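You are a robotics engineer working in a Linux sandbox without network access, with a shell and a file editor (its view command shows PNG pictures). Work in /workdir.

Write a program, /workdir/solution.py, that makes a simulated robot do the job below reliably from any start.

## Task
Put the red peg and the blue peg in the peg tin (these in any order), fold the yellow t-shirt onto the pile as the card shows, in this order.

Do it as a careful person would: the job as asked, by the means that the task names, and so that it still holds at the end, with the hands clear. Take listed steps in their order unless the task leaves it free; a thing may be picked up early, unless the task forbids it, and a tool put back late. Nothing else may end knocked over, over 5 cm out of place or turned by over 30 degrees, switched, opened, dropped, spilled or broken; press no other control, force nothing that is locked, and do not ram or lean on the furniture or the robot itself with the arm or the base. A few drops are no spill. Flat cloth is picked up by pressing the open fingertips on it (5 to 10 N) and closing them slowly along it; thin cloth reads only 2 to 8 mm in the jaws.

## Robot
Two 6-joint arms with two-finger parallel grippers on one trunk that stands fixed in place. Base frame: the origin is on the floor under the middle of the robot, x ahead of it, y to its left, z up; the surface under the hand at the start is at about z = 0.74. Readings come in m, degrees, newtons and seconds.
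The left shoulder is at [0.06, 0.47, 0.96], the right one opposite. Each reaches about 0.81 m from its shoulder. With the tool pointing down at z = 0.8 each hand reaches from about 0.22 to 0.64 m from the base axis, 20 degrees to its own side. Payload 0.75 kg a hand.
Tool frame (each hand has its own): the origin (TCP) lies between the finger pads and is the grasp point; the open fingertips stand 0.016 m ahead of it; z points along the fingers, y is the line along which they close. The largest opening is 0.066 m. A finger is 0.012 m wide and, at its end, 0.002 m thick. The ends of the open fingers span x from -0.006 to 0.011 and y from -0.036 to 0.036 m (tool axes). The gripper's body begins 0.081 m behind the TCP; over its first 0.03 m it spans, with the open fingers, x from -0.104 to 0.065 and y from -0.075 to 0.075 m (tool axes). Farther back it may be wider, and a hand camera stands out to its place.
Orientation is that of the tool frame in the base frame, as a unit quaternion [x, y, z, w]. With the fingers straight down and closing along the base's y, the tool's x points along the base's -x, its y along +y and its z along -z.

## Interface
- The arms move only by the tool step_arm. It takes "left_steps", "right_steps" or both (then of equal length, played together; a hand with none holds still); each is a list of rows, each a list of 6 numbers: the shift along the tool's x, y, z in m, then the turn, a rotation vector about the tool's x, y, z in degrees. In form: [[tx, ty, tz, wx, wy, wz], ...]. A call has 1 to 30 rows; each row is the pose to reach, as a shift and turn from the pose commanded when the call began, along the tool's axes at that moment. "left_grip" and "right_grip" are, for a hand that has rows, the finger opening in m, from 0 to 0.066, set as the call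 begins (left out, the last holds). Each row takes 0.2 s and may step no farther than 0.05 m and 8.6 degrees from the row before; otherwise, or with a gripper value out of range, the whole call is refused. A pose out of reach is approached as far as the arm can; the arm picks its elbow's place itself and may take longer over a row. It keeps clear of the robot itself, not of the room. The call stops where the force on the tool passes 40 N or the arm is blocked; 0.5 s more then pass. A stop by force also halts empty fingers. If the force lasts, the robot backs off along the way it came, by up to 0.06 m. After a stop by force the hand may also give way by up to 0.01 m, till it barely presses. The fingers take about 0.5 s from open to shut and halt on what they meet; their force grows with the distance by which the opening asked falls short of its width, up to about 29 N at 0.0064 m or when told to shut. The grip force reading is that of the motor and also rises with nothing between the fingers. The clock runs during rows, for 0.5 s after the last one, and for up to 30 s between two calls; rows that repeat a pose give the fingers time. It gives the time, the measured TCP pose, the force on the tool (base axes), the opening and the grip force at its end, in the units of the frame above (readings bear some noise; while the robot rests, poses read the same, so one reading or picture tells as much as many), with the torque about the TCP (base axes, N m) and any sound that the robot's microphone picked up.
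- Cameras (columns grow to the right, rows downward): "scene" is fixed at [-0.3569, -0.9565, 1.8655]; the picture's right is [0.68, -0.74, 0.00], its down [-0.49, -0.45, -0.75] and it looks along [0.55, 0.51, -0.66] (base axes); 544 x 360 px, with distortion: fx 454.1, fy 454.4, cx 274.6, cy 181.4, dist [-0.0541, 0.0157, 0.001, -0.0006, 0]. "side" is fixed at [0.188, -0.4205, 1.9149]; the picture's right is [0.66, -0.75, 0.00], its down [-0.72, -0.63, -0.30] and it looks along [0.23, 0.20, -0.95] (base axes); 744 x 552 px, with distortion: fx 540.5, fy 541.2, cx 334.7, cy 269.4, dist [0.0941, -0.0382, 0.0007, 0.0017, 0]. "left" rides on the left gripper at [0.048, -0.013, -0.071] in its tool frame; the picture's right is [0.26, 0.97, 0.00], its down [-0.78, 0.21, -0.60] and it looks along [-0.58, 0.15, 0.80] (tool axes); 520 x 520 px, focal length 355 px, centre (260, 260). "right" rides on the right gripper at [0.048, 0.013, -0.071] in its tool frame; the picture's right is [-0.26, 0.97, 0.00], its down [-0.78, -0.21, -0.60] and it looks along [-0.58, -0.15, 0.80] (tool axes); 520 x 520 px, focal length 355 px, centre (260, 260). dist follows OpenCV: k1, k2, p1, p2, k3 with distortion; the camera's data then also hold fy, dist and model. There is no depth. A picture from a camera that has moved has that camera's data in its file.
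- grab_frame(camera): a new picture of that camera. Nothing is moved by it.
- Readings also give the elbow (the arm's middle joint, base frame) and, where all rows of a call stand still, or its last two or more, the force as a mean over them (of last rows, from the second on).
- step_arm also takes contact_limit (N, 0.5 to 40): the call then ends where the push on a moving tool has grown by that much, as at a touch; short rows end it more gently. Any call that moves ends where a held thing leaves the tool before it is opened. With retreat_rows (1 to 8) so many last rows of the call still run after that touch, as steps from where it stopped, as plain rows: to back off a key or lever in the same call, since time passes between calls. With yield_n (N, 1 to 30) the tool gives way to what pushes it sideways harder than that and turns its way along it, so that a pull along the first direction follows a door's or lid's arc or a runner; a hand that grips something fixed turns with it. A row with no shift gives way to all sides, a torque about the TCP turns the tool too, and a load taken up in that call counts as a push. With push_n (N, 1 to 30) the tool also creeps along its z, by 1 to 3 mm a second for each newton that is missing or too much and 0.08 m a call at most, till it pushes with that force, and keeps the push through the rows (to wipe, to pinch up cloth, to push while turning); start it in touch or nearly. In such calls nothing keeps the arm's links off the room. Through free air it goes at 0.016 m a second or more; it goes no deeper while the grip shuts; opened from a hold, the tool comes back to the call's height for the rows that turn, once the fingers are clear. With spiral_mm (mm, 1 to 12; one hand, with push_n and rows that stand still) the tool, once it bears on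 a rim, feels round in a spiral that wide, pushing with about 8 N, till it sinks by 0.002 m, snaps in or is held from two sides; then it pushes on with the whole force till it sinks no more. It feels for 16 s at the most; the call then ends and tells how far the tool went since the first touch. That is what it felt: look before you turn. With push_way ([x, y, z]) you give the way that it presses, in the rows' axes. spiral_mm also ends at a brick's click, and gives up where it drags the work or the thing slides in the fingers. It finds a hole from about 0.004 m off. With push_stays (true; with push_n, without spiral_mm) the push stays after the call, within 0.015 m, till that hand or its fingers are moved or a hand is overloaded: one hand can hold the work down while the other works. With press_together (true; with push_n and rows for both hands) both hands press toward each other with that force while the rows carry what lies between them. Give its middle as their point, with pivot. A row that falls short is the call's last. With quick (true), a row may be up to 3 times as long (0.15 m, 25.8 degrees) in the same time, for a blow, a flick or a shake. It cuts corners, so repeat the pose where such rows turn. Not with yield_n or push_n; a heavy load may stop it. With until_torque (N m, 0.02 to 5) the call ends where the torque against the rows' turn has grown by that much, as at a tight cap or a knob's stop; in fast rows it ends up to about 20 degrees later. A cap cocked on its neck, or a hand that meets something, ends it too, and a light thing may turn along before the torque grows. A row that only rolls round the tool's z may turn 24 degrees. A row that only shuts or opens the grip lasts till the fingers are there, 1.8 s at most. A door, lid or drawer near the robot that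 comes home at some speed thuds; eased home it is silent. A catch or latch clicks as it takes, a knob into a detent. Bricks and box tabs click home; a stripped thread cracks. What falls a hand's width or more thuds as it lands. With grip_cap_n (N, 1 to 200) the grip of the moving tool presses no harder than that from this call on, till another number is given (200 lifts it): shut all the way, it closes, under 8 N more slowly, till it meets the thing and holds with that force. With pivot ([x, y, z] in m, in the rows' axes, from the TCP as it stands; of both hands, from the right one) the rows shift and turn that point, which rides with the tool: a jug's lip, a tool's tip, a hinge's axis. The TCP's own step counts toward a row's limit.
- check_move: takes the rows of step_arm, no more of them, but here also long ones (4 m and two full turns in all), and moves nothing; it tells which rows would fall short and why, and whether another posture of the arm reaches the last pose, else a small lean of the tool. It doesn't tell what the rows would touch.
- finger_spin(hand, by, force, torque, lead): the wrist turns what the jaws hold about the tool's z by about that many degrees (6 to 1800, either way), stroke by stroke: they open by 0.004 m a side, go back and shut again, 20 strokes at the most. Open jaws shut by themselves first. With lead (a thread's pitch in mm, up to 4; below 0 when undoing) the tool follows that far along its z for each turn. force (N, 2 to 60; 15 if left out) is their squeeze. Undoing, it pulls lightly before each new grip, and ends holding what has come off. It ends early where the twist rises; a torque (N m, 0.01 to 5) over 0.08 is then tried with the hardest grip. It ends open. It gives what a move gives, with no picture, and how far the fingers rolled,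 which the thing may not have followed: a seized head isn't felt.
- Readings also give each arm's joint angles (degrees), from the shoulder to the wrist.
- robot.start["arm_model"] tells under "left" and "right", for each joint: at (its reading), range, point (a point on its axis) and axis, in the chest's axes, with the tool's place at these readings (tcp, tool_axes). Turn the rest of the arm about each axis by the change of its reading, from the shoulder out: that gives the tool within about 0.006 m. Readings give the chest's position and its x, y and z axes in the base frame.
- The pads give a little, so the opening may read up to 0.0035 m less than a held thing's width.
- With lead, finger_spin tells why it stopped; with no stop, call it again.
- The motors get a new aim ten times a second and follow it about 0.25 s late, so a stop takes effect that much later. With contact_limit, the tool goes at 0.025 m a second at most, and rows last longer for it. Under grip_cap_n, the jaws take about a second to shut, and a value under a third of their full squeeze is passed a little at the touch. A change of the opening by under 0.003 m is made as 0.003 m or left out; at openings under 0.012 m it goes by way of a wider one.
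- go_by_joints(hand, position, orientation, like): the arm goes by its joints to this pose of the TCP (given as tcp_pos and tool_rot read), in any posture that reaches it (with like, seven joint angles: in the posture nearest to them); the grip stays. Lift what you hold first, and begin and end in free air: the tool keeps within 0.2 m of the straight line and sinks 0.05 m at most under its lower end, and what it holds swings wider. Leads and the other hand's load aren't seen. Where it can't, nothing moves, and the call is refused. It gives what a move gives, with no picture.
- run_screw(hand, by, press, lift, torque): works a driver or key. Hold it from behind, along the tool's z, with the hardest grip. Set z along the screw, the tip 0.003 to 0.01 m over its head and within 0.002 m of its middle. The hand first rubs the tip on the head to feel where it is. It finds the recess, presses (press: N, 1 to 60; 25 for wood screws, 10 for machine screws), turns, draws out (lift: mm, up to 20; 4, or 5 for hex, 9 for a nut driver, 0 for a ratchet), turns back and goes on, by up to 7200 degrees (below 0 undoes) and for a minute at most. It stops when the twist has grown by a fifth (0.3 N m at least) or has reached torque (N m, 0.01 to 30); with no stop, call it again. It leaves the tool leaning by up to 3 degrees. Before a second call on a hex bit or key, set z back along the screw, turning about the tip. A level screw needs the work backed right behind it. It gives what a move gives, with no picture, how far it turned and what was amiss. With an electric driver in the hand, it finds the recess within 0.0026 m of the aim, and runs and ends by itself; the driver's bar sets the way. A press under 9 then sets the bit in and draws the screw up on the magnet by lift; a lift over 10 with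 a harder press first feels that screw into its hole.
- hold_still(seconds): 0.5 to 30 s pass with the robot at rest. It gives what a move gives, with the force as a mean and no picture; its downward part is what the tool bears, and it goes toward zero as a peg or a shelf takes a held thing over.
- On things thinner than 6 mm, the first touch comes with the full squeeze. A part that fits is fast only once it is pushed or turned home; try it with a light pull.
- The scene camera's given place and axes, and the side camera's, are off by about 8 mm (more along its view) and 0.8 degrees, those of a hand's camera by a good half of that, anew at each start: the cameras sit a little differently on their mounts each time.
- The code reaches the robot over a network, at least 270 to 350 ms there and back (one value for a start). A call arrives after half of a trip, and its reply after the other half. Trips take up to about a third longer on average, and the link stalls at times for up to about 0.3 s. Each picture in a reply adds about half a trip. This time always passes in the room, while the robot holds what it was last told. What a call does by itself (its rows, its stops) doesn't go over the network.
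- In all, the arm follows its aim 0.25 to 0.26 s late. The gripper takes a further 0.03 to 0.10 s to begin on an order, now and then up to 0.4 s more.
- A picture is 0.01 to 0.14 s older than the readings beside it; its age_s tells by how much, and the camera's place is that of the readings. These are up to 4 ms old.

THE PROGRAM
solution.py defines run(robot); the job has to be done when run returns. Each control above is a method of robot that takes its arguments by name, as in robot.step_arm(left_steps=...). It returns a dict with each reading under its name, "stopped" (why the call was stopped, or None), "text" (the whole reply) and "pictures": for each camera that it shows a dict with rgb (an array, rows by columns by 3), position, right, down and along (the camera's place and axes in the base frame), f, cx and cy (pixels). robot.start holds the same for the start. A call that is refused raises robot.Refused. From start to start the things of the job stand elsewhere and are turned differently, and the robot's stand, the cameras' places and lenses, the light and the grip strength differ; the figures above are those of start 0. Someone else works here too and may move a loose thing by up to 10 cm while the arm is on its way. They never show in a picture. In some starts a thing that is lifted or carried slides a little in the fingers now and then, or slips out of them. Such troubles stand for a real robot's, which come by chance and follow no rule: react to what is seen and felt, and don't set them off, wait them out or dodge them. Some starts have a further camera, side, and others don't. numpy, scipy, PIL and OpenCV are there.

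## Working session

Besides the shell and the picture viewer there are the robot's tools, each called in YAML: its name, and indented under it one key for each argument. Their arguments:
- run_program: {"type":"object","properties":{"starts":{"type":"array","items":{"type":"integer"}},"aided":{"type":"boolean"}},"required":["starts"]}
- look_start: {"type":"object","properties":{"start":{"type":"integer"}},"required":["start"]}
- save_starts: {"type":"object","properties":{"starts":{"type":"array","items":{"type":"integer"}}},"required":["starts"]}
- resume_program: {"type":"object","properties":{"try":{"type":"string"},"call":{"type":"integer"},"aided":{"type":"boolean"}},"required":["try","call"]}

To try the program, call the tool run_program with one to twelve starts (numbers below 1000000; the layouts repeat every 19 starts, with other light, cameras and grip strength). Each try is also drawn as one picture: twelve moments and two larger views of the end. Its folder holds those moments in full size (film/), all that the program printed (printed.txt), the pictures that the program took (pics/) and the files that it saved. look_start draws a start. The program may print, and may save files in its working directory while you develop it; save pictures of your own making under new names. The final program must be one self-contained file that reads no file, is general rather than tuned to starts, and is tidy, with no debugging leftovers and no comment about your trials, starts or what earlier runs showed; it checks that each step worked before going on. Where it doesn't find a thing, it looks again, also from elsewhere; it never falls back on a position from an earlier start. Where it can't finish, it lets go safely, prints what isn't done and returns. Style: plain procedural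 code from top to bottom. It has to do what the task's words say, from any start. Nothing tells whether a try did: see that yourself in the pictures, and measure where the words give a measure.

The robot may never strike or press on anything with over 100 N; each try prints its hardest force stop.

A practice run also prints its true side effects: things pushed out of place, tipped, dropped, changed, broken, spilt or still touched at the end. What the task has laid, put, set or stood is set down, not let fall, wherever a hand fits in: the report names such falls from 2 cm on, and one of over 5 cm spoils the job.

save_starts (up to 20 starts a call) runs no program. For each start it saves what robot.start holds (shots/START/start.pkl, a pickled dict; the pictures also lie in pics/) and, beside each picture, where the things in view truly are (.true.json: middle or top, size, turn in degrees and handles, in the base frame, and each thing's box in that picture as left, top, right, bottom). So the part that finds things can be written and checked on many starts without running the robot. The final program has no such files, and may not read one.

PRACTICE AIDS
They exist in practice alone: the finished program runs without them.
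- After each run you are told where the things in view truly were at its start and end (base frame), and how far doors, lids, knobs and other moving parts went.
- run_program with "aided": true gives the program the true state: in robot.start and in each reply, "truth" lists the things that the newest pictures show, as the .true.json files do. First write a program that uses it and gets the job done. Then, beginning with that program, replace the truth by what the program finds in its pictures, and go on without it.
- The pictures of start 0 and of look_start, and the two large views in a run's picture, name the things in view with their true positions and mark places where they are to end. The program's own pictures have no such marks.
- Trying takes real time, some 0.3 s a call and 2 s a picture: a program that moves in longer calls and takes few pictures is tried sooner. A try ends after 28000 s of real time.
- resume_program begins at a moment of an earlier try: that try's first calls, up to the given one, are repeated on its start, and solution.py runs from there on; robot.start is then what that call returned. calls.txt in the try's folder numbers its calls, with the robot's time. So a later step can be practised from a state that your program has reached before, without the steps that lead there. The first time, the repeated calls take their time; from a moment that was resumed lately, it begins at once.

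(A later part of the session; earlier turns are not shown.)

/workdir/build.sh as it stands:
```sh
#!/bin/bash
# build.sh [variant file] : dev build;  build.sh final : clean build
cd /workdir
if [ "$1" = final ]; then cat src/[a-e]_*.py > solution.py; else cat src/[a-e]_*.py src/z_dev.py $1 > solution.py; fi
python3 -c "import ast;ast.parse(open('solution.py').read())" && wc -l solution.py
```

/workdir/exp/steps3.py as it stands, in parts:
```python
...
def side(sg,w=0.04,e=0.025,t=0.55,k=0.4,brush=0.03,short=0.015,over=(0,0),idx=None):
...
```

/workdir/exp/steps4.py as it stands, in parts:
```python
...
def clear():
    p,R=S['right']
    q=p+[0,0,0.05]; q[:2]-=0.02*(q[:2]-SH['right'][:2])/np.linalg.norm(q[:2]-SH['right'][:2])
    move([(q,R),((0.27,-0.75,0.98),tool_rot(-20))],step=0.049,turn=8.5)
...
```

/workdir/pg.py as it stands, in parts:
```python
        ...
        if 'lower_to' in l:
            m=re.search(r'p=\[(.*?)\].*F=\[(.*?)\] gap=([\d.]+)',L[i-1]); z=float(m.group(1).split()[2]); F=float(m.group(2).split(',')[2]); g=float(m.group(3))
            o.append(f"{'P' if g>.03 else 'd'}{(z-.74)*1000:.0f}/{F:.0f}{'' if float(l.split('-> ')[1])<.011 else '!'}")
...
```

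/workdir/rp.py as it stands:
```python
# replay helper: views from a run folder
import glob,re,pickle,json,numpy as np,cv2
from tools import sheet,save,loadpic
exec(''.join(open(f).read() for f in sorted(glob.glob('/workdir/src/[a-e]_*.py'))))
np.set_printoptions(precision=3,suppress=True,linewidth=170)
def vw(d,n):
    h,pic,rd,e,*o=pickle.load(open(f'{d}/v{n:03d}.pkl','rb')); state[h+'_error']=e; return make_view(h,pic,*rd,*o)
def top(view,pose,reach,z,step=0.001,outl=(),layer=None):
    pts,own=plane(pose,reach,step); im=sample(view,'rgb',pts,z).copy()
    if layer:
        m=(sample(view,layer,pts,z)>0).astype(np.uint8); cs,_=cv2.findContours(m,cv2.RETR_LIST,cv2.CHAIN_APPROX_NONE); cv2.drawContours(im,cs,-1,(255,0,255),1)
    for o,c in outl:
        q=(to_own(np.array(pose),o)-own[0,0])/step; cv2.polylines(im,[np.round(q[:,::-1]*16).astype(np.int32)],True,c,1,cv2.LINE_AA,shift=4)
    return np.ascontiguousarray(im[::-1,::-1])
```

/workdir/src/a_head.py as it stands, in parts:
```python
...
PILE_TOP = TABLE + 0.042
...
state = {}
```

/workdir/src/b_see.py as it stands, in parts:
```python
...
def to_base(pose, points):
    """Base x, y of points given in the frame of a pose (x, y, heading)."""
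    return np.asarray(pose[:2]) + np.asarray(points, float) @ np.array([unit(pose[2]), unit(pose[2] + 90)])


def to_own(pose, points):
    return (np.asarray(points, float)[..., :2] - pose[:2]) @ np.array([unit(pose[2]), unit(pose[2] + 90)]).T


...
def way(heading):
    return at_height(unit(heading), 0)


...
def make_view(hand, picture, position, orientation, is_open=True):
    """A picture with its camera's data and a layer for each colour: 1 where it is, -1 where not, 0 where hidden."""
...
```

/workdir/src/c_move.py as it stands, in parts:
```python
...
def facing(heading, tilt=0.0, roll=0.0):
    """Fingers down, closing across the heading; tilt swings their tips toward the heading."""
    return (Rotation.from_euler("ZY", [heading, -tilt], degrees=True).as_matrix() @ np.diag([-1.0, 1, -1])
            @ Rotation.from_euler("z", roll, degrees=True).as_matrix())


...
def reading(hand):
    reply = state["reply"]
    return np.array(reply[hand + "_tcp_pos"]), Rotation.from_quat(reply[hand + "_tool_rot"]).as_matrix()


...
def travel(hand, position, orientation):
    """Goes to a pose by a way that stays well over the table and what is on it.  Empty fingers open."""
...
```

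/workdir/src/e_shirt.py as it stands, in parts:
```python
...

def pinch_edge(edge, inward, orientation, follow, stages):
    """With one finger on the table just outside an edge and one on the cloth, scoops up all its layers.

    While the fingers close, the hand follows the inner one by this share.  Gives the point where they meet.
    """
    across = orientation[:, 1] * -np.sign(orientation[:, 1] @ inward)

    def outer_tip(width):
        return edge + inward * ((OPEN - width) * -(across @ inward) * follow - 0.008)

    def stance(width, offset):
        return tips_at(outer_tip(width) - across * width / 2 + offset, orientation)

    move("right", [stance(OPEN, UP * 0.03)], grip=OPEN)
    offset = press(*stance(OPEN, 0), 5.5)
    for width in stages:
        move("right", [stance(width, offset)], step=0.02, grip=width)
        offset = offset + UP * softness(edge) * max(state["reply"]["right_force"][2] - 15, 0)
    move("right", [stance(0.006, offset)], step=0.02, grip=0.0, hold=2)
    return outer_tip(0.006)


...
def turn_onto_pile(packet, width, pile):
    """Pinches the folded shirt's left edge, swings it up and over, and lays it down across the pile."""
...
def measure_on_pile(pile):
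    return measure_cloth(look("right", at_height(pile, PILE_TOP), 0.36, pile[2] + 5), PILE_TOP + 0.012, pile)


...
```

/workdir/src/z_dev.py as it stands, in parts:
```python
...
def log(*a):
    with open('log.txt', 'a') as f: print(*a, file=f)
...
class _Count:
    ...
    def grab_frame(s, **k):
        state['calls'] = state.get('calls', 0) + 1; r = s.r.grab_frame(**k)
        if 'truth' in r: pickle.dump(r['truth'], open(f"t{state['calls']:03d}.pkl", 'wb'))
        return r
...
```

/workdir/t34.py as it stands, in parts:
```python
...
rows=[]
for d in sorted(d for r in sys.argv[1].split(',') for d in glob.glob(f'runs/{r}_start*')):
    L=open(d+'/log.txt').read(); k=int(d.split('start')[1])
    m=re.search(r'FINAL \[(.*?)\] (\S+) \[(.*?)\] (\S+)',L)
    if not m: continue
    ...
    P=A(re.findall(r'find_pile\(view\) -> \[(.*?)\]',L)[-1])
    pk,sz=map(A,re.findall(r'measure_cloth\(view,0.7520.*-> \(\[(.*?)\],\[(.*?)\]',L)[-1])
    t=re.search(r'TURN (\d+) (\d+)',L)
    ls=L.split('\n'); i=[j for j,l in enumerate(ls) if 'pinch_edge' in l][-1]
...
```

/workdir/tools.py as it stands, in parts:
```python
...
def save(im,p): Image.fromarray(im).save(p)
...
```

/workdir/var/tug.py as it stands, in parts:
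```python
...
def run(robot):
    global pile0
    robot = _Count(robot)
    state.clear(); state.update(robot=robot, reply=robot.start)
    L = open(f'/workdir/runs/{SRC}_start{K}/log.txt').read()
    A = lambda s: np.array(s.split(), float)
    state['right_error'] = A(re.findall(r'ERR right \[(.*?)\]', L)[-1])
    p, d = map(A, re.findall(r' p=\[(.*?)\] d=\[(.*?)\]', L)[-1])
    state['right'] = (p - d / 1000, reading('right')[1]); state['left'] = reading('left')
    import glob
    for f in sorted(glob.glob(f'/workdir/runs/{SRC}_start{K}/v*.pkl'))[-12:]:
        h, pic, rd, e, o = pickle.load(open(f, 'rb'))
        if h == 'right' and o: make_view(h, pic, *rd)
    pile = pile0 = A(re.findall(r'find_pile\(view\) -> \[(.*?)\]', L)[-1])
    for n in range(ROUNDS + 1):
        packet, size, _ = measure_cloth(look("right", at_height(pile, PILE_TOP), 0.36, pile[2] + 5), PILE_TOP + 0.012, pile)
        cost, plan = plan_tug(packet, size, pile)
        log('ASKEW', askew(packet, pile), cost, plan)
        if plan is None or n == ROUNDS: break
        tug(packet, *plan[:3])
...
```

```bash
cd /workdir; sed -n 31,83p runs/031_start1252/log.txt | cut -c1-120; ls runs/031_start1252/pics | head -40 | tr '\n' ' '; python3 - <<'E'
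import cv2,glob,numpy as np
fs=sorted(glob.glob('/workdir/runs/031_start1252/pics/*left.png'))
print(fs)
E
```

```text
      mv t=45.8 #28 p=[0.3299 0.0598 0.7584] d=[ 2 -2  5] F=[-0.1, -1.2, 2.9] gap=0.0148  
      mv t=47.7 #29 p=[0.3283 0.0635 0.8237] d=[ -2   4 -11] F=[-0.6, -0.4, -5.5] gap=0.0148  
      mv t=50.1 #30 p=[0.5577 0.1777 0.8719] d=[-1 -1  1] F=[-17.0, 8.3, -1.4] gap=0.0148  
50.1 #31 tin_stayed([  0.498   0.122 -88.784],#) -> True
      mv t=52.3 #32 p=[0.5092 0.1188 0.8141] d=[ 0 -4  4] F=[1.2, -2.0, 2.7] gap=0.0148  
      mv t=53.6 #33 p=[0.5103 0.1205 0.8011] d=[ 1 -4  6] F=[1.6, -3.9, 2.4] gap=0.0148  
      mv t=55.0 #34 p=[0.5101 0.1218 0.7872] d=[ 1 -4  6] F=[2.5, -1.9, 2.2] gap=0.0148  
      mv t=56.1 #35 p=[0.51   0.1217 0.7803] d=[ 1 -5  6] F=[2.5, -3.1, 3.0] gap=0.0148  
      mv t=57.4 #36 p=[0.509  0.1228 0.7643] d=[ 1 -4  5] F=[-2.1, 1.4, 2.8] gap=0.0148  
57.4 #36 lower_to([0.51  0.122 0.749],#,[0.51  0.122 0.749]) -> -0.0007
      mv t=58.9 #37 p=[0.5083 0.1231 0.7621] d=[ 0 -4  3] F=[-2.5, 0.5, 2.5] gap=0.0249  
      mv t=60.5 #38 p=[0.5051 0.1253 0.8179] d=[ -3   2 -17] F=[-0.6, 0.3, -6.0] gap=0.0249  
60.5 #38 carry_peg([  0.331   0.06  280.944],[  0.498   0.122 -88.784],0.0120) -> [0.505 0.125 0.818]
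      mv t=61.9 #39 p=[0.4954 0.156  0.8255] d=[ -1  -1 -11] F=[13.9, -9.5, -2.8] gap=0.0658  
61.9 #40 find_tin(view,[  0.498   0.122 -88.784],0.1200) -> [ 0.507  0.124 87.41 ]
61.9 #40 in_tin(view,red,[  0.507   0.124 -92.59 ]) -> [0.022 0.004]
61.9 #40 in_tin(view,blue,[  0.507   0.124 -92.59 ]) -> None
      mv t=64.9 #41 p=[0.3452 0.1422 1.0217] d=[  1  -1 -10] F=[0.9, -0.2, -3.7] gap=0.0658  
64.9 #42 find_peg(view,blue,(0.4400,0.1200),(0.2500,0.3600)) -> [  0.396   0.13  123.559]
      mv t=67.5 #43 p=[0.3831 0.1478 0.8284] d=[ 1 -3  7] F=[1.7, -1.0, 3.1] gap=0.0658  
67.5 #44 find_peg(view,blue,[  0.396   0.13  123.559],0.1500) -> [  0.395   0.13  125.074]
      mv t=69.4 #45 p=[0.3939 0.1314 0.807 ] d=[-1  1  3] F=[-5.7, 5.5, 2.5] gap=0.0418  
      mv t=70.6 #46 p=[0.3953 0.1305 0.7929] d=[-1  1  3] F=[-5.2, 5.3, 1.5] gap=0.0418  
      mv t=71.9 #47 p=[0.3958 0.1297 0.7804] d=[0 1 3] F=[-4.4, 3.6, 2.9] gap=0.0418  
      mv t=72.9 #48 p=[0.3968 0.1285 0.7758] d=[ 1 -1  5] F=[-0.3, 1.5, 3.1] gap=0.0418  
      mv t=74.2 #49 p=[0.3972 0.1279 0.76  ] d=[ 3 -2  5] F=[0.2, 0.1, 2.6] gap=0.0418  
74.2 #49 lower_to([0.395 0.13  0.743],#) -> 0.0010
      mv t=75.9 #50 p=[0.3962 0.1274 0.7597] d=[ 2 -3  5] F=[-2.4, 3.4, 4.7] gap=0.0148  
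      mv t=77.8 #51 p=[0.3926 0.1297 0.823 ] d=[ -4   2 -12] F=[-0.3, 0.6, -5.3] gap=0.0148  
      mv t=79.8 #52 p=[0.5656 0.1797 0.8731] d=[-1  0  1] F=[-14.3, 7.8, -1.8] gap=0.0148  
79.8 #53 tin_stayed([  0.507   0.124 -92.59 ],#) -> True
      mv t=82.3 #54 p=[0.4959 0.1207 0.8166] d=[ 1 -3  7] F=[2.5, -1.8, 4.0] gap=0.0148  
      mv t=83.6 #55 p=[0.495  0.1225 0.7996] d=[ 0 -4  6] F=[2.1, -1.9, 3.6] gap=0.0148  
      mv t=85.0 #56 p=[0.4958 0.1238 0.7867] d=[ 1 -4  6] F=[2.6, -1.6, 2.7] gap=0.0148  
      mv t=86.0 #57 p=[0.4917 0.1263 0.7792] d=[ 6 -2  5] F=[11.8, -7.6, 6.1] gap=0.0148  
      mv t=87.3 #58 p=[0.4921 0.126  0.7784] d=[10 -1 19] F=[3.1, -0.9, 17.4] gap=0.0148  
87.3 #58 lower_to([0.486 0.125 0.749],#,[0.495 0.124 0.749]) -> 0.0134
      mv t=89.0 #59 p=[0.4861 0.1261 0.8194] d=[ -6   0 -16] F=[0.4, -1.1, -5.0] gap=0.0148  
      mv t=90.5 #60 p=[0.5654 0.1798 0.8732] d=[-1  0  1] F=[-15.2, 8.4, -1.5] gap=0.0148  
90.5 #61 tin_stayed([  0.507   0.124 -92.59 ],#) -> True
      mv t=93.1 #62 p=[0.4949 0.1205 0.8148] d=[ 0 -4  5] F=[4.3, -2.6, 2.6] gap=0.0148  
      mv t=94.3 #63 p=[0.4954 0.1224 0.8011] d=[ 0 -4  6] F=[0.9, -0.7, 3.0] gap=0.0148  
      mv t=95.6 #64 p=[0.496  0.1234 0.7874] d=[ 0 -5  7] F=[1.0, -2.9, 3.6] gap=0.0148  
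      mv t=96.9 #65 p=[0.49   0.1272 0.7791] d=[ 7 -2  6] F=[12.6, -7.5, 4.7] gap=0.0148  
      mv t=98.2 #66 p=[0.49   0.1271 0.7786] d=[12  0 19] F=[3.4, 0.6, 19.3] gap=0.0148  
98.2 #66 lower_to([0.483 0.125 0.749],#,[0.495 0.124 0.749]) -> 0.0136
      mv t=99.6 #67 p=[0.4901 0.1269 0.7765] d=[12  0 17] F=[-2.4, 4.4, 13.3] gap=0.0241  
      mv t=101.4 #68 p=[0.4856 0.1274 0.8197] d=[ -5   1 -15] F=[0.8, -0.7, -4.9] gap=0.0249  
101.4 #68 carry_peg([  0.395   0.13  125.074],[  0.507   0.124 -92.59 ],-0.0210) -> [0.486 0.127 0.82 ]
      mv t=103.1 #69 p=[0.5082 0.1586 0.8242] d=[ -1   0 -12] F=[14.1, -10.0, -2.6] gap=0.0661  
103.1 #70 find_tin(view,[  0.507   0.124 -92.59 ],0.1200) -> [ 0.496  0.126 88.322]
103.1 #70 in_tin(view,red,[  0.496   0.126 -91.678]) -> [0.023 0.002]
103.1 #70 in_tin(view,blue,[  0.496   0.126 -91.678]) -> [-0.028 -0.012]
000_left.json 000_left.png 000_right.json 000_right.png 000_scene.json 000_scene.png 000_side.json 000_side.png 003_right.json 003_right.png 006_right.json 006_right.png 008_right.json 008_right.png 011_right.json 011_right.png 015_left.json 015_left.png 017_left.json 017_left.png 020_left.json 020_left.png 022_left.json 022_left.png 025_left.json 025_left.png 027_left.json 027_left.png 038_left.json 038_left.png 049_left.json 049_left.png 052_left.json 052_left.png 054_left.json 054_left.png 065_left.json 065_left.png 075_left.json 075_left.png ['/workdir/runs/031_start1252/pics/000_left.png', '/workdir/runs/031_start1252/pics/015_left.png', '/workdir/runs/031_start1252/pics/017_left.png', '/workdir/runs/031_start1252/pics/020_left.png', '/workdir/runs/031_start1252/pics/022_left.png', '/workdir/runs/031_start1252/pics/025_left.png', '/workdir/runs/031_start1252/pics/027_left.png', '/workdir/runs/031_start1252/pics/038_left.png',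 '/workdir/runs/031_start1252/pics/049_left.png', '/workdir/runs/031_start1252/pics/052_left.png', '/workdir/runs/031_start1252/pics/054_left.png', '/workdir/runs/031_start1252/pics/065_left.png', '/workdir/runs/031_start1252/pics/075_left.png', '/workdir/runs/031_start1252/pics/086_left.png']
```

View /workdir/v/a.png

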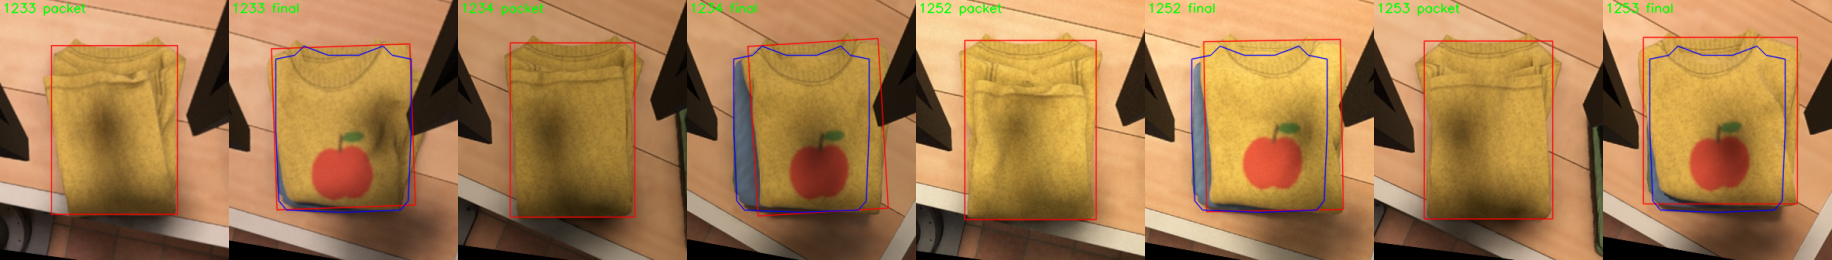

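```bash
cd /workdir; python3 - <<'E'
import cv2,glob,numpy as np
d='/workdir/runs/031_start1252/pics/'
ims=[cv2.resize(cv2.imread(d+f'{n:03d}_left.png'),(400,400)) for n in (22,38,49,65,75,86)]
cv2.imwrite('v/b.png',np.vstack([np.hstack(ims[:3]),np.hstack(ims[3:])]))
E
```

```text
(no output)
```

View /workdir/v/b.png

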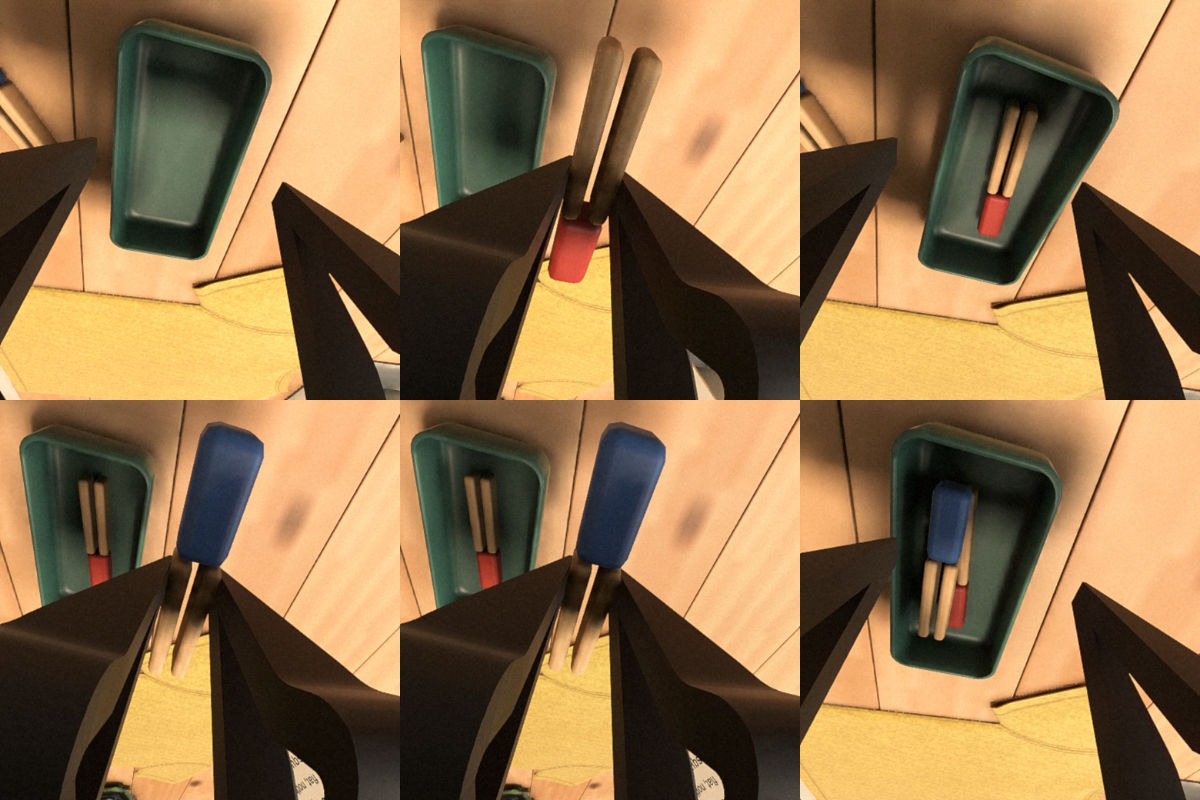

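```bash
cd /workdir; cat > t35.py <<'E'
import sys
from rp import *
rows=[]
A=lambda s:np.array(s.split(),float)
for d in sorted(d for r in sys.argv[1].split(',') for d in glob.glob(f'runs/{r}_start*')):
    L=open(d+'/log.txt').read(); k=int(d.split('start')[1])
    m=re.search(r'FINAL \[(.*?)\] (\S+) \[(.*?)\] (\S+)',L)
    if not m: continue
    L=L[:m.end()]
    P=A(re.findall(r'find_pile\(view\) -> \[(.*?)\]',L)[-1])
    pk,sz=map(A,re.findall(r'measure_cloth\(view,0.7520.*-> \(\[(.*?)\],\[(.*?)\]',L)[-1])
    t=re.search(r'TURN (\d+) (\d+)',L)
    ls=L.split('\n'); i=[j for j,l in enumerate(ls) if 'pinch_edge' in l][-1]
    e=A(re.search(r'pinch_edge\(\[(.*?)\]',ls[i]).group(1))
    mv=[l for l in ls[:i] if ' mv ' in l][-5:]
    g=lambda l,n:A(re.search(n+r'=\[(.*?)\]',l).group(1).replace(',',' '))
    hv=[(to_own(pk,g(l,'p'))[1]-to_own(pk,e)[1])*1000 for l in mv]; fz=np.mean([g(l,'F')[2] for l in mv[:4]]); gp=float(re.search(r'gap=([\d.]+)',mv[-1]).group(1))
    j=[j for j in range(i+1,len(ls)) if ' mv ' in ls[j]]; he=g(ls[j[0]],'p'); hd=to_own(np.array([0,0,P[2]]),g(ls[j[0]],'d'))
    F=A(m.group(1)); S=A(m.group(3))
    rows.append((k%19,int(d[5:8]),k,int(t.group(2)),P[2],to_own(P,pk)[1]*1000,sz[1]*1000,(to_own(pk,e)[1]-sz[1]/2)*1000,hv[0],hv[-1],fz,gp*1000,to_own(P,he)[1]*1000,he[2]*1000,hd[1],F[1],F[1]+S[1]/2,F[1]-S[1]/2))
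names='lay run k slant pyaw pkv w eoff h0 h1 fz gap endv endz lagv Fv Ledge Redge'.split()
print(*[f'{n:>5}' for n in names])
for r in sorted(rows): print(*[f'{x:5.0f}' for x in r])
R=np.array(rows)
for t in (-3,-2,-1):
    print(names[t],'sd',R[:,t].std().round(1),{n:round(np.corrcoef(R[:,i],R[:,t])[0,1],2) for i,n in enumerate(names) if 2<i<15})
np.save('v/R.npy',R)
E
python3 t35.py 025,026,027,031
```

```text
Traceback (most recent call last):
  File "/workdir/t35.py", line 14, in <module>
    e=A(re.search(r'pinch_edge\(\[(.*?)\]',ls[i]).group(1))
        ^^^^^^^^^^^^^^^^^^^^^^^^^^^^^^^^^^^^^^^^^^^^^^^
AttributeError: 'NoneType' object has no attribute 'group'
```

```bash
cd /workdir; grep -h pinch_edge runs/025_start1064/log.txt runs/026_start931/log.txt runs/027_start1197/log.txt | cut -c1-150; python3 t35.py 026,027,031
```

```text
241.2 #164 pinch_edge[..] -> [ 0.305 -0.282  0.741]
336.9 #222 pinch_edge[..] -> [ 0.412 -0.397  0.741]
689.5 #422 pinch_edge[..] -> [ 0.306 -0.27   0.741]
765.8 #466 pinch_edge[..] -> [ 0.434 -0.404  0.741]
253.9 #155 pinch_edge([ 0.268 -0.288  0.741],[0.999 0.037 0.   ],#,0.8000,#) -> [ 0.308 -0.287  0.741]
326.0 #199 pinch_edge([ 0.425 -0.373  0.741],[-0.21  -0.978  0.   ],#,0.7000,(0.0500,0.0350,0.0220)) -> [ 0.418 -0.404  0.741]Traceback (most recent call last):
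  File "/workdir/t35.py", line 14, in <module>
    e=A(re.search(r'pinch_edge\(\[(.*?)\]',ls[i]).group(1))
        ^^^^^^^^^^^^^^^^^^^^^^^^^^^^^^^^^^^^^^^^^^^^^^^
AttributeError: 'NoneType' object has no attribute 'group'
```

```bash
cd /workdir; python3 - <<'E'
s=open('t35.py').read()
s=s.replace("""e=A(re.search(r'pinch_edge\\(\\[(.*?)\\]',ls[i]).group(1))""","""q=re.findall(r'edge_offset\\(view,\\[(.*?)\\],(\\S+),\\S+ -> (\\S+)',L)[-1]; e=A(q[0])+float(q[2] if q[2]!='None' else 0)*way(float(q[1]))""")
open('t35.py','w').write(s)
E
python3 t35.py 025,026,027,031
```

```text
  lay   run     k slant  pyaw   pkv     w  eoff    h0    h1    fz   gap  endv  endz  lagv    Fv Ledge Redge
    0    25  1064    18   -13   268   162     8   -18   -27     6     8   -57   810     9    -2    90   -94
    0    26   931    18   -13   264   168     8   -16   -27    10     9   -60   811    10     3    92   -86
    0    27  1197    18   -14   265   161     7   -16   -25    10     8   -58   810     8    -1    91   -93
    1    25  1084    18    -5   272   162    -3   -16   -23    11     7   -57   815     9     7    90   -76
    1    26   951    18    -5   272   174   -13   -16   -22    11     8   -66   814     7     6   100   -88
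    1    26  1122    18    -5   272   169    -3   -16   -23    13     9   -63   814     7     4    92   -84
    1    27  1198    18    -5   272   171   -15   -15   -24    11    11   -61   814    10    -1    92   -94
    1    31  1217    18    -6   269   169    -5   -16   -25     9    10   -58   814    12     9    95   -77
    2    25  1142    18    -2   263   161     6   -15   -24     9     8   -58   810    10     2    94   -90
    2    26  1085    18    -3   264   163    -3   -15   -25    14     9   -59   813     8    -9    84  -102
    2    31  1218    18    -3   269   158     7   -18   -27    10     8   -54   812    11    -0    86   -86
    3    25   972     0    28   258   170     3   -17   -29    13     9   -50   812     7    -7    84   -98
    3    27  1200     0    29   266   161    11   -18   -30     5    10   -46   828     6    -9    80   -98
    4    25   916    18    -8   269   158    -7   -16   -25     9     8   -58   810     6    -5    84   -94
    4    26  1011    18    -8   265   160     5   -15   -26    10    11   -55   811    10    -6    84   -96
    4    31  1220    18    -8   267   165     5   -16   -24    10     8   -60   809     9    -3    87   -93
    5    25  1126    18    20   258   172     9   -17   -30    12    11   -65   810     6   -15    74  -104
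    5    26   955    18    20   255   163    12   -17   -32    17     9   -62   811     5    -2    91   -95
    5    26  1164    18    19   256   164    18   -19   -29     7     8   -62   810     6    -7    80   -94
    5    27  1202    18    20   256   168    13   -17   -30     6     9   -63   810     6    -1    90   -92
    6    25   956     6     6   271   170    -4   -18   -26    13     8   -53   813     9    -1    94   -96
    6    27  1203     0     5   271   162     5   -17   -26    13     8   -46   810     7     5    94   -84
    7    25   938    18    15   272   163    -4   -17   -27    13     8   -56   812    11    -8    87  -103
    7    26   995    18    15   272   160     6   -16   -26    14    10   -57   810     8    -3    90   -96
    7    31  1223    18    15   270   160     2   -16   -29    14     8   -57   812     9     7    98   -84
    8    25   920    18   -25   267   163     2   -17   -24     9     9   -61   811     6    -1    88   -90
    8    27  1205    18   -25   269   169     2   -16   -24    12     8   -62   811     8    -3    90   -96
    9    25  1016     0     4   272   163     8   -17   -27    10     8   -47   812     6    -5    88   -98
    9    27  1206     0     4   270   162     4   -17   -25     8     8   -47   813     5     3    94   -88
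   10    26   922    18    14   268   161     4   -17   -28    10     8   -57   810     8    -2    82   -86
   10    31  1226    18    14   269   174     4   -16   -25     9     8   -65   808     8    -0    88   -88
   11    27  1208    18    -8   264   160     1   -15   -25    10     9   -56   812     9    -4    90   -98
   12    25  1019    18     3   271   165    -3   -16   -26    11     6   -58   812    10    11    99   -77
   12    27  1209    18     3   274   166    -2   -17   -27    15     9   -63   810     6    -0    88   -88
   13    26   925     6    20   266   168     5   -16   -29    12     8   -51   811     9     1    94   -92
   13    31  1229     6    20   269   164    -1   -17   -28    13     7   -51   811     7    -1    93   -95
   14    31  1230    18    11   270   158    -1   -17   -27    14    10   -55   812     9     2    92   -88
   15    27  1212    18    22   273   162   -11   -16   -27    11     8   -59   814     7     6    94   -82
   16    31  1232    18    -3   275   164    -4   -17   -27     9     9   -59   811     8    -5    86   -96
   17    26   929    18    15   260   159    10   -16   -23    12     8   -57   811     7    -7    80   -94
   17    27  1214    18    15   256   159    13   -15   -27    11     8   -54   810    11    -1    88   -90
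   17    31  1233    18    15   253   166     5   -16   -28     9     8   -62   811     7     0    91   -91
   17    31  1252    18    15   259   173     2   -16   -25     8     8   -65   812     7   -19    71  -109
   18    25  1120     0    30   214   164     5   -17   -31    15     9   -50   813     5    -4    85   -93
   18    26   987     0    29   222   179     2   -17   -30    13    10   -54   813     7    -3    89   -95
   18    27  1215     0    29   222   162     3   -17   -25    14     9   -47   815     6   -12    78  -102
   18    31  1234     0    29   226   164   -10   -17   -27    15    10   -48   814     4   -22    64  -108
   18    31  1253     0    29   223   169   -14   -17   -28    14     9   -49   814     7    -4    97  -105
Fv sd 6.5 {'slant': np.float64(0.25), 'pyaw': np.float64(-0.35), 'pkv': np.float64(0.44), 'w': np.float64(-0.05), 'eoff': np.float64(-0.14), 'h0': np.float64(0.09), 'h1': np.float64(0.19), 'fz': np.float64(-0.03), 'gap': np.float64(-0.38), 'endv': np.float64(-0.12), 'endz': np.float64(-0.12), 'lagv': np.float64(0.41)}
Ledge sd 7.1 {'slant': np.float64(0.12), 'pyaw': np.float64(-0.31), 'pkv': np.float64(0.37), 'w': np.float64(0.06), 'eoff': np.float64(-0.23), 'h0': np.float64(0.11), 'h1': np.float64(0.14), 'fz': np.float64(0.07), 'gap': np.float64(-0.32), 'endv': np.float64(-0.05), 'endz': np.float64(-0.12), 'lagv': np.float64(0.39)}
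Redge sd 7.3 {'slant': np.float64(0.31), 'pyaw': np.float64(-0.32), 'pkv': np.float64(0.42), 'w': np.float64(-0.15), 'eoff': np.float64(-0.02), 'h0': np.float64(0.06), 'h1': np.float64(0.2), 'fz': np.float64(-0.12), 'gap': np.float64(-0.37), 'endv': np.float64(-0.17), 'endz': np.float64(-0.1), 'lagv': np.float64(0.35)}
```

```bash
cd /workdir; for k in 1233 1234 1252 1253 1229 1220; do echo $k $(grep find_pile runs/031_start$k/log.txt | tail -1); done; sed -n 168,174p runs/031_start1253/calls.txt | cut -c1-100; tail -2 runs/031_start1253/calls.txt | cut -c1-100; cat var/common.py; cat rs.py; cat os_.py
```

```text
1233 284.2 #177 find_pile(view) -> [ 0.456 -0.613 14.888]
1234 297.8 #179 find_pile(view) -> [ 0.513 -0.671 28.835]
1252 306.2 #187 find_pile(view) -> [ 0.457 -0.615 14.962]
1253 279.0 #171 find_pile(view) -> [ 0.513 -0.671 29.024]
1229 291.1 #182 find_pile(view) -> [ 0.48 -0.705 20.366]
1220 298.1 #180 find_pile(view) -> [ 0.449 -0.647 -7.985]
168 276.4 s step_arm
169 276.7 s grab_frame
170 279.0 s step_arm
171 279.4 s grab_frame
172 282.6 s step_arm
173 282.9 s grab_frame
174 284.2 s step_arm
184 304.1 s step_arm
185 304.4 s grab_frame

def watch(target, heading=-70, distance=0.42, tilt=35):
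    orientation = facing(heading, tilt)
    offset = np.array([0.048 - 0.44 * distance, -(0.013 - 0.115 * distance), 0.89 * distance - 0.071])
    travel("left", np.array(target) - orientation @ offset, orientation)

def snap(tag, cam='left'):
    im = state['robot'].grab_frame(camera=cam)['pictures'][cam]['rgb']; state['n'] = state.get('n', 0) + 1
    if cam == 'left': im = im[::-1, ::-1][130:, 30:490]
    cv2.imwrite(f"o{state['n']:02d}_{tag}.png", np.ascontiguousarray(im[..., ::-1]))

def filmed(path, tag, at, **k):
    last = 0
    for n, i in enumerate(list(at) + [len(path)]):
        ok = move("right", path[last:i], **k); last = i
        if i < len(path): snap(tag + str(n + 1))
    return ok

_mc2 = measure_cloth
def measure_cloth(*a):
    r = _mc2(*a)
    if r is not None: state['size'] = r[1]
    return r
# rs.py RUN starts prefix n0 n1 [y0 y1 x0 x1 scale] : side snapshots
import glob,cv2,numpy as np,sys
a=sys.argv; y0,y1,x0,x1=map(int,a[6:10]) if len(a)>6 else (120,310,90,350); f=float(a[10]) if len(a)>10 else 1.1
rows=[]
for k in a[2].split(','):
    ims=[cv2.resize(cv2.imread(glob.glob(f'runs/{a[1]}_start{k}/o*_{a[3]}{t}.png')[0])[y0:y1,x0:x1],None,fx=f,fy=f,interpolation=cv2.INTER_CUBIC) for t in range(int(a[4]),int(a[5])+1)]
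    cv2.putText(ims[0],str(k),(2,14),0,.5,(0,255,0),1); rows.append(np.hstack(ims))
cv2.imwrite('v/a.png',np.vstack(rows))
# os_.py RUN tags [H] [cols] [starts] : sheet of the dumped pictures
import sys,glob,re
from tools import *
run=sys.argv[1]; tags=sys.argv[2].split(','); H=int(sys.argv[3]) if len(sys.argv)>3 else 300; cols=int(sys.argv[4]) if len(sys.argv)>4 else 6
only=sys.argv[5].split(',') if len(sys.argv)>5 else None
ims=[];lab=[]
for d in sorted([d for r in run.split(',') for d in glob.glob(f'runs/{r}_*')],key=lambda d:[int(x) for x in re.findall(r'\d+',d)]):
    if only and d.split('start')[-1] not in only: continue
    for t in tags:
        f=sorted(glob.glob(f'{d}/o*_{t.rstrip("0")}.png'))
        ims.append(np.array(Image.open(f[0 if t.endswith('0') else -1]).convert('RGB')) if f else np.zeros((340,100,3),np.uint8)); lab.append(d.split('start')[-1]+' '+t)
ims=[cv2.resize(i,(int(i.shape[1]*H/i.shape[0]),H),interpolation=cv2.INTER_AREA) for i in ims]
for i,l in zip(ims,lab): cv2.putText(i,l,(2,12),0,0.42,(0,255,0),1,cv2.LINE_AA)
rows=[np.hstack(ims[i:i+cols]) for i in range(0,len(ims),cols)]; W=max(r.shape[1] for r in rows)
Image.fromarray(np.vstack([np.pad(r,((0,0),(0,W-r.shape[1]),(0,0))) for r in rows])).save('v/a.png')
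```

```bash
cd /workdir; grep -n "watch(" var/*.py | cut -c1-200 | tail -8; python3 - <<'E'
import json,glob
f=sorted(glob.glob('/workdir/shots/*/pics/*left.true.json')+glob.glob('/workdir/shots/*/pics/*side.true.json'))[0]
for t in json.load(open(f)) if isinstance(json.load(open(f)),list) else [json.load(open(f))]: print(str(t)[:900])
E
```

```text
var/v2.py:39:    watch(on(strip, 0, 0, 0.07), -80)
var/v2.py:51:    watch(on(packet, 0, -0.08, 0.06), -75, 0.52)
var/v3.py:49:    watch(on(strip, 0, 0, 0.07), -80)
var/v3.py:61:    watch(on(packet, 0, -0.08, 0.06), -75, 0.52)
var/v6.py:4:    watch(on(strip, -0.02, 0, 0.07), -75, 0.45, 40)
var/v7.py:4:    watch(on(strip, -0.02, 0, 0.07), -75, 0.45, 40)
var/v8.py:4:    watch(on(strip, -0.1, 0, 0.03), -75, 0.42, 40)
var/v9.py:6:    watch(on(packet, 0, -0.14, 0.09), -75, 0.58, 48)
{'time_s': 0.0, 'things': [{'name': 'red peg', 'centre': [0.324, 0.203, 0.748], 'size': [0.09, 0.016, 0.016], 'yaw': -159.0, 'tilt': 0, 'foot_top_z': [0.74, 0.756], 'box': [348, 0, 384, 134]}, {'name': 'wash tin', 'top': [0.395, 0.07, 0.744], 'size': [0.134, 0.064], 'yaw': -90.0}, {'name': 'blue peg', 'centre': [0.28, 0.014, 0.748], 'size': [0.09, 0.016, 0.016], 'yaw': 105.0, 'tilt': 0, 'foot_top_z': [0.74, 0.756]}, {'name': 'yellow t-shirt', 'centre': [0.431, -0.28, 0.742], 'corners': [[0.191, -0.126, 0.742], [0.209, -0.458, 0.742], [0.559, -0.526, 0.743], [0.533, -0.022, 0.743]], 'top_z': 0.748, 'own_corners': [[0.209, -0.458, 0.742], [0.191, -0.126, 0.742], [0.533, -0.022, 0.743], [0.559, -0.526, 0.743]], 'lies_open': 1.0, 'neck': [0.634, -0.269, 0.742], 'box': [0, 124, 35, 171]}, {'name': 'peg tin', 'centre': [0.395, 0.07, 0.757], 'size': [0.14, 0.07, 0.035], 'yaw': -90.0, 'tilt': 0,
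```

```bash
cd /workdir; cat > var/resume.py <<'E'

import glob
A = lambda s: np.array(s.replace(',', ' ').split(), float)
def restore(robot, src, call):
    state.clear(); state.update(robot=_Count(robot), reply=robot.start)
    L = open(f'/workdir/runs/{src}_start{K}/log.txt').read()
    L = ''.join(l for l in L.splitlines(True) if not re.search(r'#(\d+)', l) or int(re.search(r'#(\d+)', l).group(1)) <= call)
    for h in ('left', 'right'): state[h + '_error'] = A(re.findall(r'ERR ' + h + r' \[(.*?)\]', L)[-1])
    p, d = map(A, re.findall(r' p=\[(.*?)\] d=\[(.*?)\]', L)[-1])
    state['right'] = (p - d / 1000, reading('right')[1]); state['left'] = reading('left')
    for f in [f for f in sorted(glob.glob(f'/workdir/runs/{src}_start{K}/v*.pkl')) if int(f[-7:-4]) <= call][-12:]:
        h, pic, rd, e, o = pickle.load(open(f, 'rb'))
        if h == 'right' and o: make_view(h, pic, *rd)
    return L
def count():
    f = f'/workdir/var/count{K}'; n = int(open(f).read()) if os.path.exists(f) else 0
    open(f, 'w').write(str(n + 1)); return n
def snap(tag, cam='left'):
    im = state['robot'].grab_frame(camera=cam)['pictures'][cam]['rgb']; state['n'] = state.get('n', 0) + 1
    if cam == 'left': im = im[::-1, ::-1][130:, 30:490]
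    cv2.imwrite(f"o{state['n']:02d}_{tag}.png", np.ascontiguousarray(im[..., ::-1]))
def watch(target, heading=-70, distance=0.42, tilt=35):
    orientation = facing(heading, tilt)
    offset = np.array([0.048 - 0.44 * distance, -(0.013 - 0.115 * distance), 0.89 * distance - 0.071])
    travel("left", np.array(target) - orientation @ offset, orientation)
E
cat > var/turn.py <<'E'
AT = {1233: 177, 1234: 179, 1252: 187, 1253: 171, 1229: 182, 1220: 180}
VARS = [dict(follow=0.95), dict(follow=0.45), dict(follow=0.7)]
_pe = pinch_edge
def pinch_edge(edge, inward, o, follow, stages):
    r = _pe(edge, inward, o, state['V'].get('follow', follow), stages); snap('p', 'right'); return r
def run(robot):
    L = restore(robot, '031', AT[K]); n = count(); state['V'] = VARS[n % len(VARS)]; log('VARIANT', state['V'])
    pile = A(re.findall(r'find_pile\(view\) -> \[(.*?)\]', L)[-1])
    packet, size = map(A, re.findall(r'measure_cloth\(view,0.7520.*-> \(\[(.*?)\],\[(.*?)\]', L)[-1])
    turn_onto_pile(packet, size[1], pile)
    measure_on_pile(pile)
E
rm -f var/count*; ./build.sh "var/resume.py var/turn.py"
```

```text
1185 solution.py
```

resume_program:
  try: "runs/031_start1253"
  call: 171

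```text
start 1253: the program ran to its end; ended at 305 s after 15 calls; force stops 1, the hardest at 40 N; side effects: none; picture: runs/032_start1253/film.png
truly, at the start (base frame, m): red peg middle [0.46, 0.207, 0.748], turned 180.0 degrees; wash tin top [0.545, 0.07, 0.744], turned -90.0 degrees; blue peg middle [0.437, 0.078, 0.748], turned 42.0 degrees; yellow t-shirt middle [0.581, -0.279, 0.742], its own corners (two of the hem, then the upper outer ends) [[0.359, -0.458, 0.742], [0.341, -0.125, 0.742], [0.683, -0.021, 0.743], [0.709, -0.525, 0.743]], the middle of its top edge [0.784, -0.269, 0.742], 100% lying open; peg tin middle [0.545, 0.07, 0.757], turned -90.0 degrees
truly, at the end (base frame, m): red peg middle [0.525, 0.065, 0.752], turned -89.0 degrees; wash tin top [0.537, 0.074, 0.744], turned -87.0 degrees; blue peg middle [0.552, 0.071, 0.752], turned 87.0 degrees; yellow t-shirt middle [0.508, -0.679, 0.796], its own corners (two of the hem, then the upper outer ends) [[0.581, -0.664, 0.79], [0.581, -0.66, 0.795], [0.549, -0.617, 0.798], [0.57, -0.664, 0.798]], the middle of its top edge [0.603, -0.606, 0.782], 28% lying open; folded blue t-shirt middle [0.509, -0.669, 0.771], turned -61.0 degrees; folded green t-shirt middle [0.515, -0.665, 0.75], turned -64.0 degrees
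```

resume_program:
  try: "runs/031_start1253"
  call: 171

```text
start 1253: the program ran to its end; ended at 304 s after 15 calls; force stops 1, the hardest at 40 N; side effects: none; picture: runs/033_start1253/film.png
truly, at the start (base frame, m): red peg middle [0.46, 0.207, 0.748], turned 180.0 degrees; wash tin top [0.545, 0.07, 0.744], turned -90.0 degrees; blue peg middle [0.437, 0.078, 0.748], turned 42.0 degrees; yellow t-shirt middle [0.581, -0.279, 0.742], its own corners (two of the hem, then the upper outer ends) [[0.359, -0.458, 0.742], [0.341, -0.125, 0.742], [0.683, -0.021, 0.743], [0.709, -0.525, 0.743]], the middle of its top edge [0.784, -0.269, 0.742], 100% lying open; peg tin middle [0.545, 0.07, 0.757], turned -90.0 degrees
truly, at the end (base frame, m): red peg middle [0.525, 0.065, 0.752], turned -89.0 degrees; wash tin top [0.537, 0.074, 0.744], turned -87.0 degrees; blue peg middle [0.552, 0.071, 0.752], turned 87.0 degrees; yellow t-shirt middle [0.521, -0.694, 0.795], its own corners (two of the hem, then the upper outer ends) [[0.592, -0.674, 0.79], [0.591, -0.673, 0.794], [0.558, -0.631, 0.799], [0.583, -0.679, 0.798]], the middle of its top edge [0.612, -0.62, 0.782], 28% lying open; folded blue t-shirt middle [0.509, -0.669, 0.771], turned -61.0 degrees; folded green t-shirt middle [0.515, -0.665, 0.75], turned -64.0 degrees
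```

resume_program:
  try: "runs/031_start1233"
  call: 177

```text
start 1233: the program ran to its end; ended at 309 s after 15 calls; force stops 1, the hardest at 40 N; side effects: none; picture: runs/034_start1233/film.png
truly, at the start (base frame, m): red peg middle [0.328, 0.06, 0.748], turned -82.0 degrees; wash tin top [0.495, 0.12, 0.744], turned -90.0 degrees; blue peg middle [0.392, 0.129, 0.748], turned 123.0 degrees; yellow t-shirt middle [0.531, -0.23, 0.742], its own corners (two of the hem, then the upper outer ends) [[0.309, -0.408, 0.742], [0.291, -0.076, 0.742], [0.633, 0.028, 0.743], [0.659, -0.476, 0.743]], the middle of its top edge [0.734, -0.219, 0.742], 100% lying open; peg tin middle [0.495, 0.12, 0.757], turned -90.0 degrees
truly, at the end (base frame, m): red peg middle [0.506, 0.123, 0.752], turned -90.0 degrees; wash tin top [0.484, 0.121, 0.744], turned -88.0 degrees; blue peg middle [0.475, 0.128, 0.752], turned 89.0 degrees; yellow t-shirt middle [0.454, -0.61, 0.797], its own corners (two of the hem, then the upper outer ends) [[0.535, -0.622, 0.793], [0.546, -0.609, 0.796], [0.486, -0.545, 0.782], [0.503, -0.624, 0.804]], the middle of its top edge [0.56, -0.566, 0.784], 27% lying open; folded blue t-shirt middle [0.455, -0.606, 0.771], turned -76.0 degrees; folded green t-shirt middle [0.465, -0.594, 0.75], turned -78.0 degrees
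```

resume_program:
  try: "runs/031_start1233"
  call: 177

```text
start 1233: the program ran to its end; ended at 309 s after 15 calls; force stops 1, the hardest at 40 N; side effects: none; picture: runs/035_start1233/film.png
truly, at the start (base frame, m): red peg middle [0.328, 0.06, 0.748], turned -82.0 degrees; wash tin top [0.495, 0.12, 0.744], turned -90.0 degrees; blue peg middle [0.392, 0.129, 0.748], turned 123.0 degrees; yellow t-shirt middle [0.531, -0.23, 0.742], its own corners (two of the hem, then the upper outer ends) [[0.309, -0.408, 0.742], [0.291, -0.076, 0.742], [0.633, 0.028, 0.743], [0.659, -0.476, 0.743]], the middle of its top edge [0.734, -0.219, 0.742], 100% lying open; peg tin middle [0.495, 0.12, 0.757], turned -90.0 degrees
truly, at the end (base frame, m): red peg middle [0.506, 0.123, 0.752], turned -90.0 degrees; wash tin top [0.484, 0.121, 0.744], turned -88.0 degrees; blue peg middle [0.475, 0.128, 0.752], turned 89.0 degrees; yellow t-shirt middle [0.462, -0.628, 0.796], its own corners (two of the hem, then the upper outer ends) [[0.547, -0.642, 0.792], [0.555, -0.631, 0.796], [0.482, -0.553, 0.783], [0.511, -0.643, 0.801]], the middle of its top edge [0.568, -0.581, 0.783], 27% lying open; folded blue t-shirt middle [0.455, -0.606, 0.771], turned -76.0 degrees; folded green t-shirt middle [0.465, -0.594, 0.75], turned -78.0 degrees
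```

resume_program:
  try: "runs/031_start1252"
  call: 187

```text
start 1252: the program ran to its end; ended at 333 s after 15 calls; force stops 0; side effects: none; picture: runs/036_start1252/film.png
truly, at the start (base frame, m): red peg middle [0.328, 0.06, 0.748], turned -82.0 degrees; wash tin top [0.495, 0.12, 0.744], turned -90.0 degrees; blue peg middle [0.392, 0.129, 0.748], turned 123.0 degrees; yellow t-shirt middle [0.531, -0.229, 0.742], its own corners (two of the hem, then the upper outer ends) [[0.309, -0.408, 0.742], [0.291, -0.075, 0.742], [0.633, 0.029, 0.743], [0.659, -0.475, 0.743]], the middle of its top edge [0.734, -0.219, 0.742], 100% lying open; peg tin middle [0.495, 0.12, 0.757], turned -90.0 degrees
truly, at the end (base frame, m): red peg middle [0.489, 0.127, 0.752], turned -87.0 degrees; wash tin top [0.494, 0.125, 0.744], turned -93.0 degrees; blue peg middle [0.484, 0.132, 0.768], turned 87.0 degrees; yellow t-shirt middle [0.46, -0.616, 0.796], its own corners (two of the hem, then the upper outer ends) [[0.524, -0.636, 0.79], [0.537, -0.618, 0.789], [0.513, -0.567, 0.795], [0.525, -0.653, 0.799]], the middle of its top edge [0.573, -0.585, 0.776], 27% lying open; folded blue t-shirt middle [0.455, -0.606, 0.771], turned -76.0 degrees; folded green t-shirt middle [0.465, -0.594, 0.75], turned -78.0 degrees
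```

resume_program:
  try: "runs/031_start1252"
  call: 187

```text
start 1252: the program ran to its end; ended at 332 s after 15 calls; force stops 0; side effects: none; picture: runs/037_start1252/film.png
truly, at the start (base frame, m): red peg middle [0.328, 0.06, 0.748], turned -82.0 degrees; wash tin top [0.495, 0.12, 0.744], turned -90.0 degrees; blue peg middle [0.392, 0.129, 0.748], turned 123.0 degrees; yellow t-shirt middle [0.531, -0.229, 0.742], its own corners (two of the hem, then the upper outer ends) [[0.309, -0.408, 0.742], [0.291, -0.075, 0.742], [0.633, 0.029, 0.743], [0.659, -0.475, 0.743]], the middle of its top edge [0.734, -0.219, 0.742], 100% lying open; peg tin middle [0.495, 0.12, 0.757], turned -90.0 degrees
truly, at the end (base frame, m): red peg middle [0.489, 0.127, 0.752], turned -87.0 degrees; wash tin top [0.494, 0.125, 0.744], turned -93.0 degrees; blue peg middle [0.484, 0.132, 0.768], turned 87.0 degrees; yellow t-shirt middle [0.466, -0.637, 0.795], its own corners (two of the hem, then the upper outer ends) [[0.534, -0.658, 0.79], [0.544, -0.636, 0.796], [0.514, -0.584, 0.791], [0.531, -0.669, 0.8]], the middle of its top edge [0.577, -0.601, 0.776], 27% lying open; folded blue t-shirt middle [0.455, -0.606, 0.771], turned -76.0 degrees; folded green t-shirt middle [0.465, -0.594, 0.75], turned -78.0 degrees
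```

```bash
cd /workdir; ls runs | tail -8; grep -H -E "VARIANT|FINAL" runs/03[2-9]*/log.txt | cut -c6-120
```

```text
031_start1252
031_start1253
032_start1253
033_start1253
034_start1233
035_start1233
036_start1252
037_start1252
032_start1253/log.txt:VARIANT {'follow': 0.95}
032_start1253/log.txt:FINAL [9. 1.] -4.5 [220. 202.] 0.909
033_start1253/log.txt:VARIANT {'follow': 0.45}
033_start1253/log.txt:FINAL [ 10. -17.] 1.0 [219. 194.] 0.911
034_start1233/log.txt:VARIANT {'follow': 0.95}
034_start1233/log.txt:FINAL [6. 3.] -0.5 [211. 183.] 0.801
035_start1233/log.txt:VARIANT {'follow': 0.45}
035_start1233/log.txt:FINAL [  8. -14.] 3.5 [212. 176.] 0.763
036_start1252/log.txt:VARIANT {'follow': 0.95}
036_start1252/log.txt:FINAL [ 7. -7.] -3.0 [222. 186.] 0.831
037_start1252/log.txt:VARIANT {'follow': 0.45}
037_start1252/log.txt:FINAL [  7. -24.] 0.0 [221. 178.] 0.802
```

```bash
cd /workdir; cat > fin2.py <<'E'
# fin2.py cols RUN_startK ... : last view on the pile
import sys
from rp import *
ims=[]; cols=int(sys.argv[1]); res=0.0009
for a in sys.argv[2:]:
  for d in sorted(glob.glob(f'runs/{a}*')):
    L=open(d+'/log.txt').read().split('\n'); l=[l for l in L if 'measure_cloth' in l and '0.7940' in l]
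    if not l: continue
    l=l[-1]; n=int(re.search(r'#(\d+)',l).group(1)); p=[float(x) for x in re.search(r'\[(.*?)\]',l).group(1).split()]
    state.clear(); v=vw(d,n); im=top(v,p,(0.135,0.125),PILE_TOP+.008,res,outl=[(to_base(p,np.array([(1,1),(1,-1),(-1,-1),(-1,1)])*[.1145,.0945]),(0,0,255))]); cv2.putText(im,d[5:].replace('start',''),(2,14),0,0.5,(0,255,0),1); ims.append(im)
while len(ims)%cols: ims.append(ims[0]*0)
cv2.imwrite('v/a.png',np.vstack([np.hstack(ims[i:i+cols]) for i in range(0,len(ims),cols)])[...,::-1])
E
python3 fin2.py 3 032 031_start1253 033 034 031_start1233 035 036 031_start1252 037
```

```text
(no output)
```

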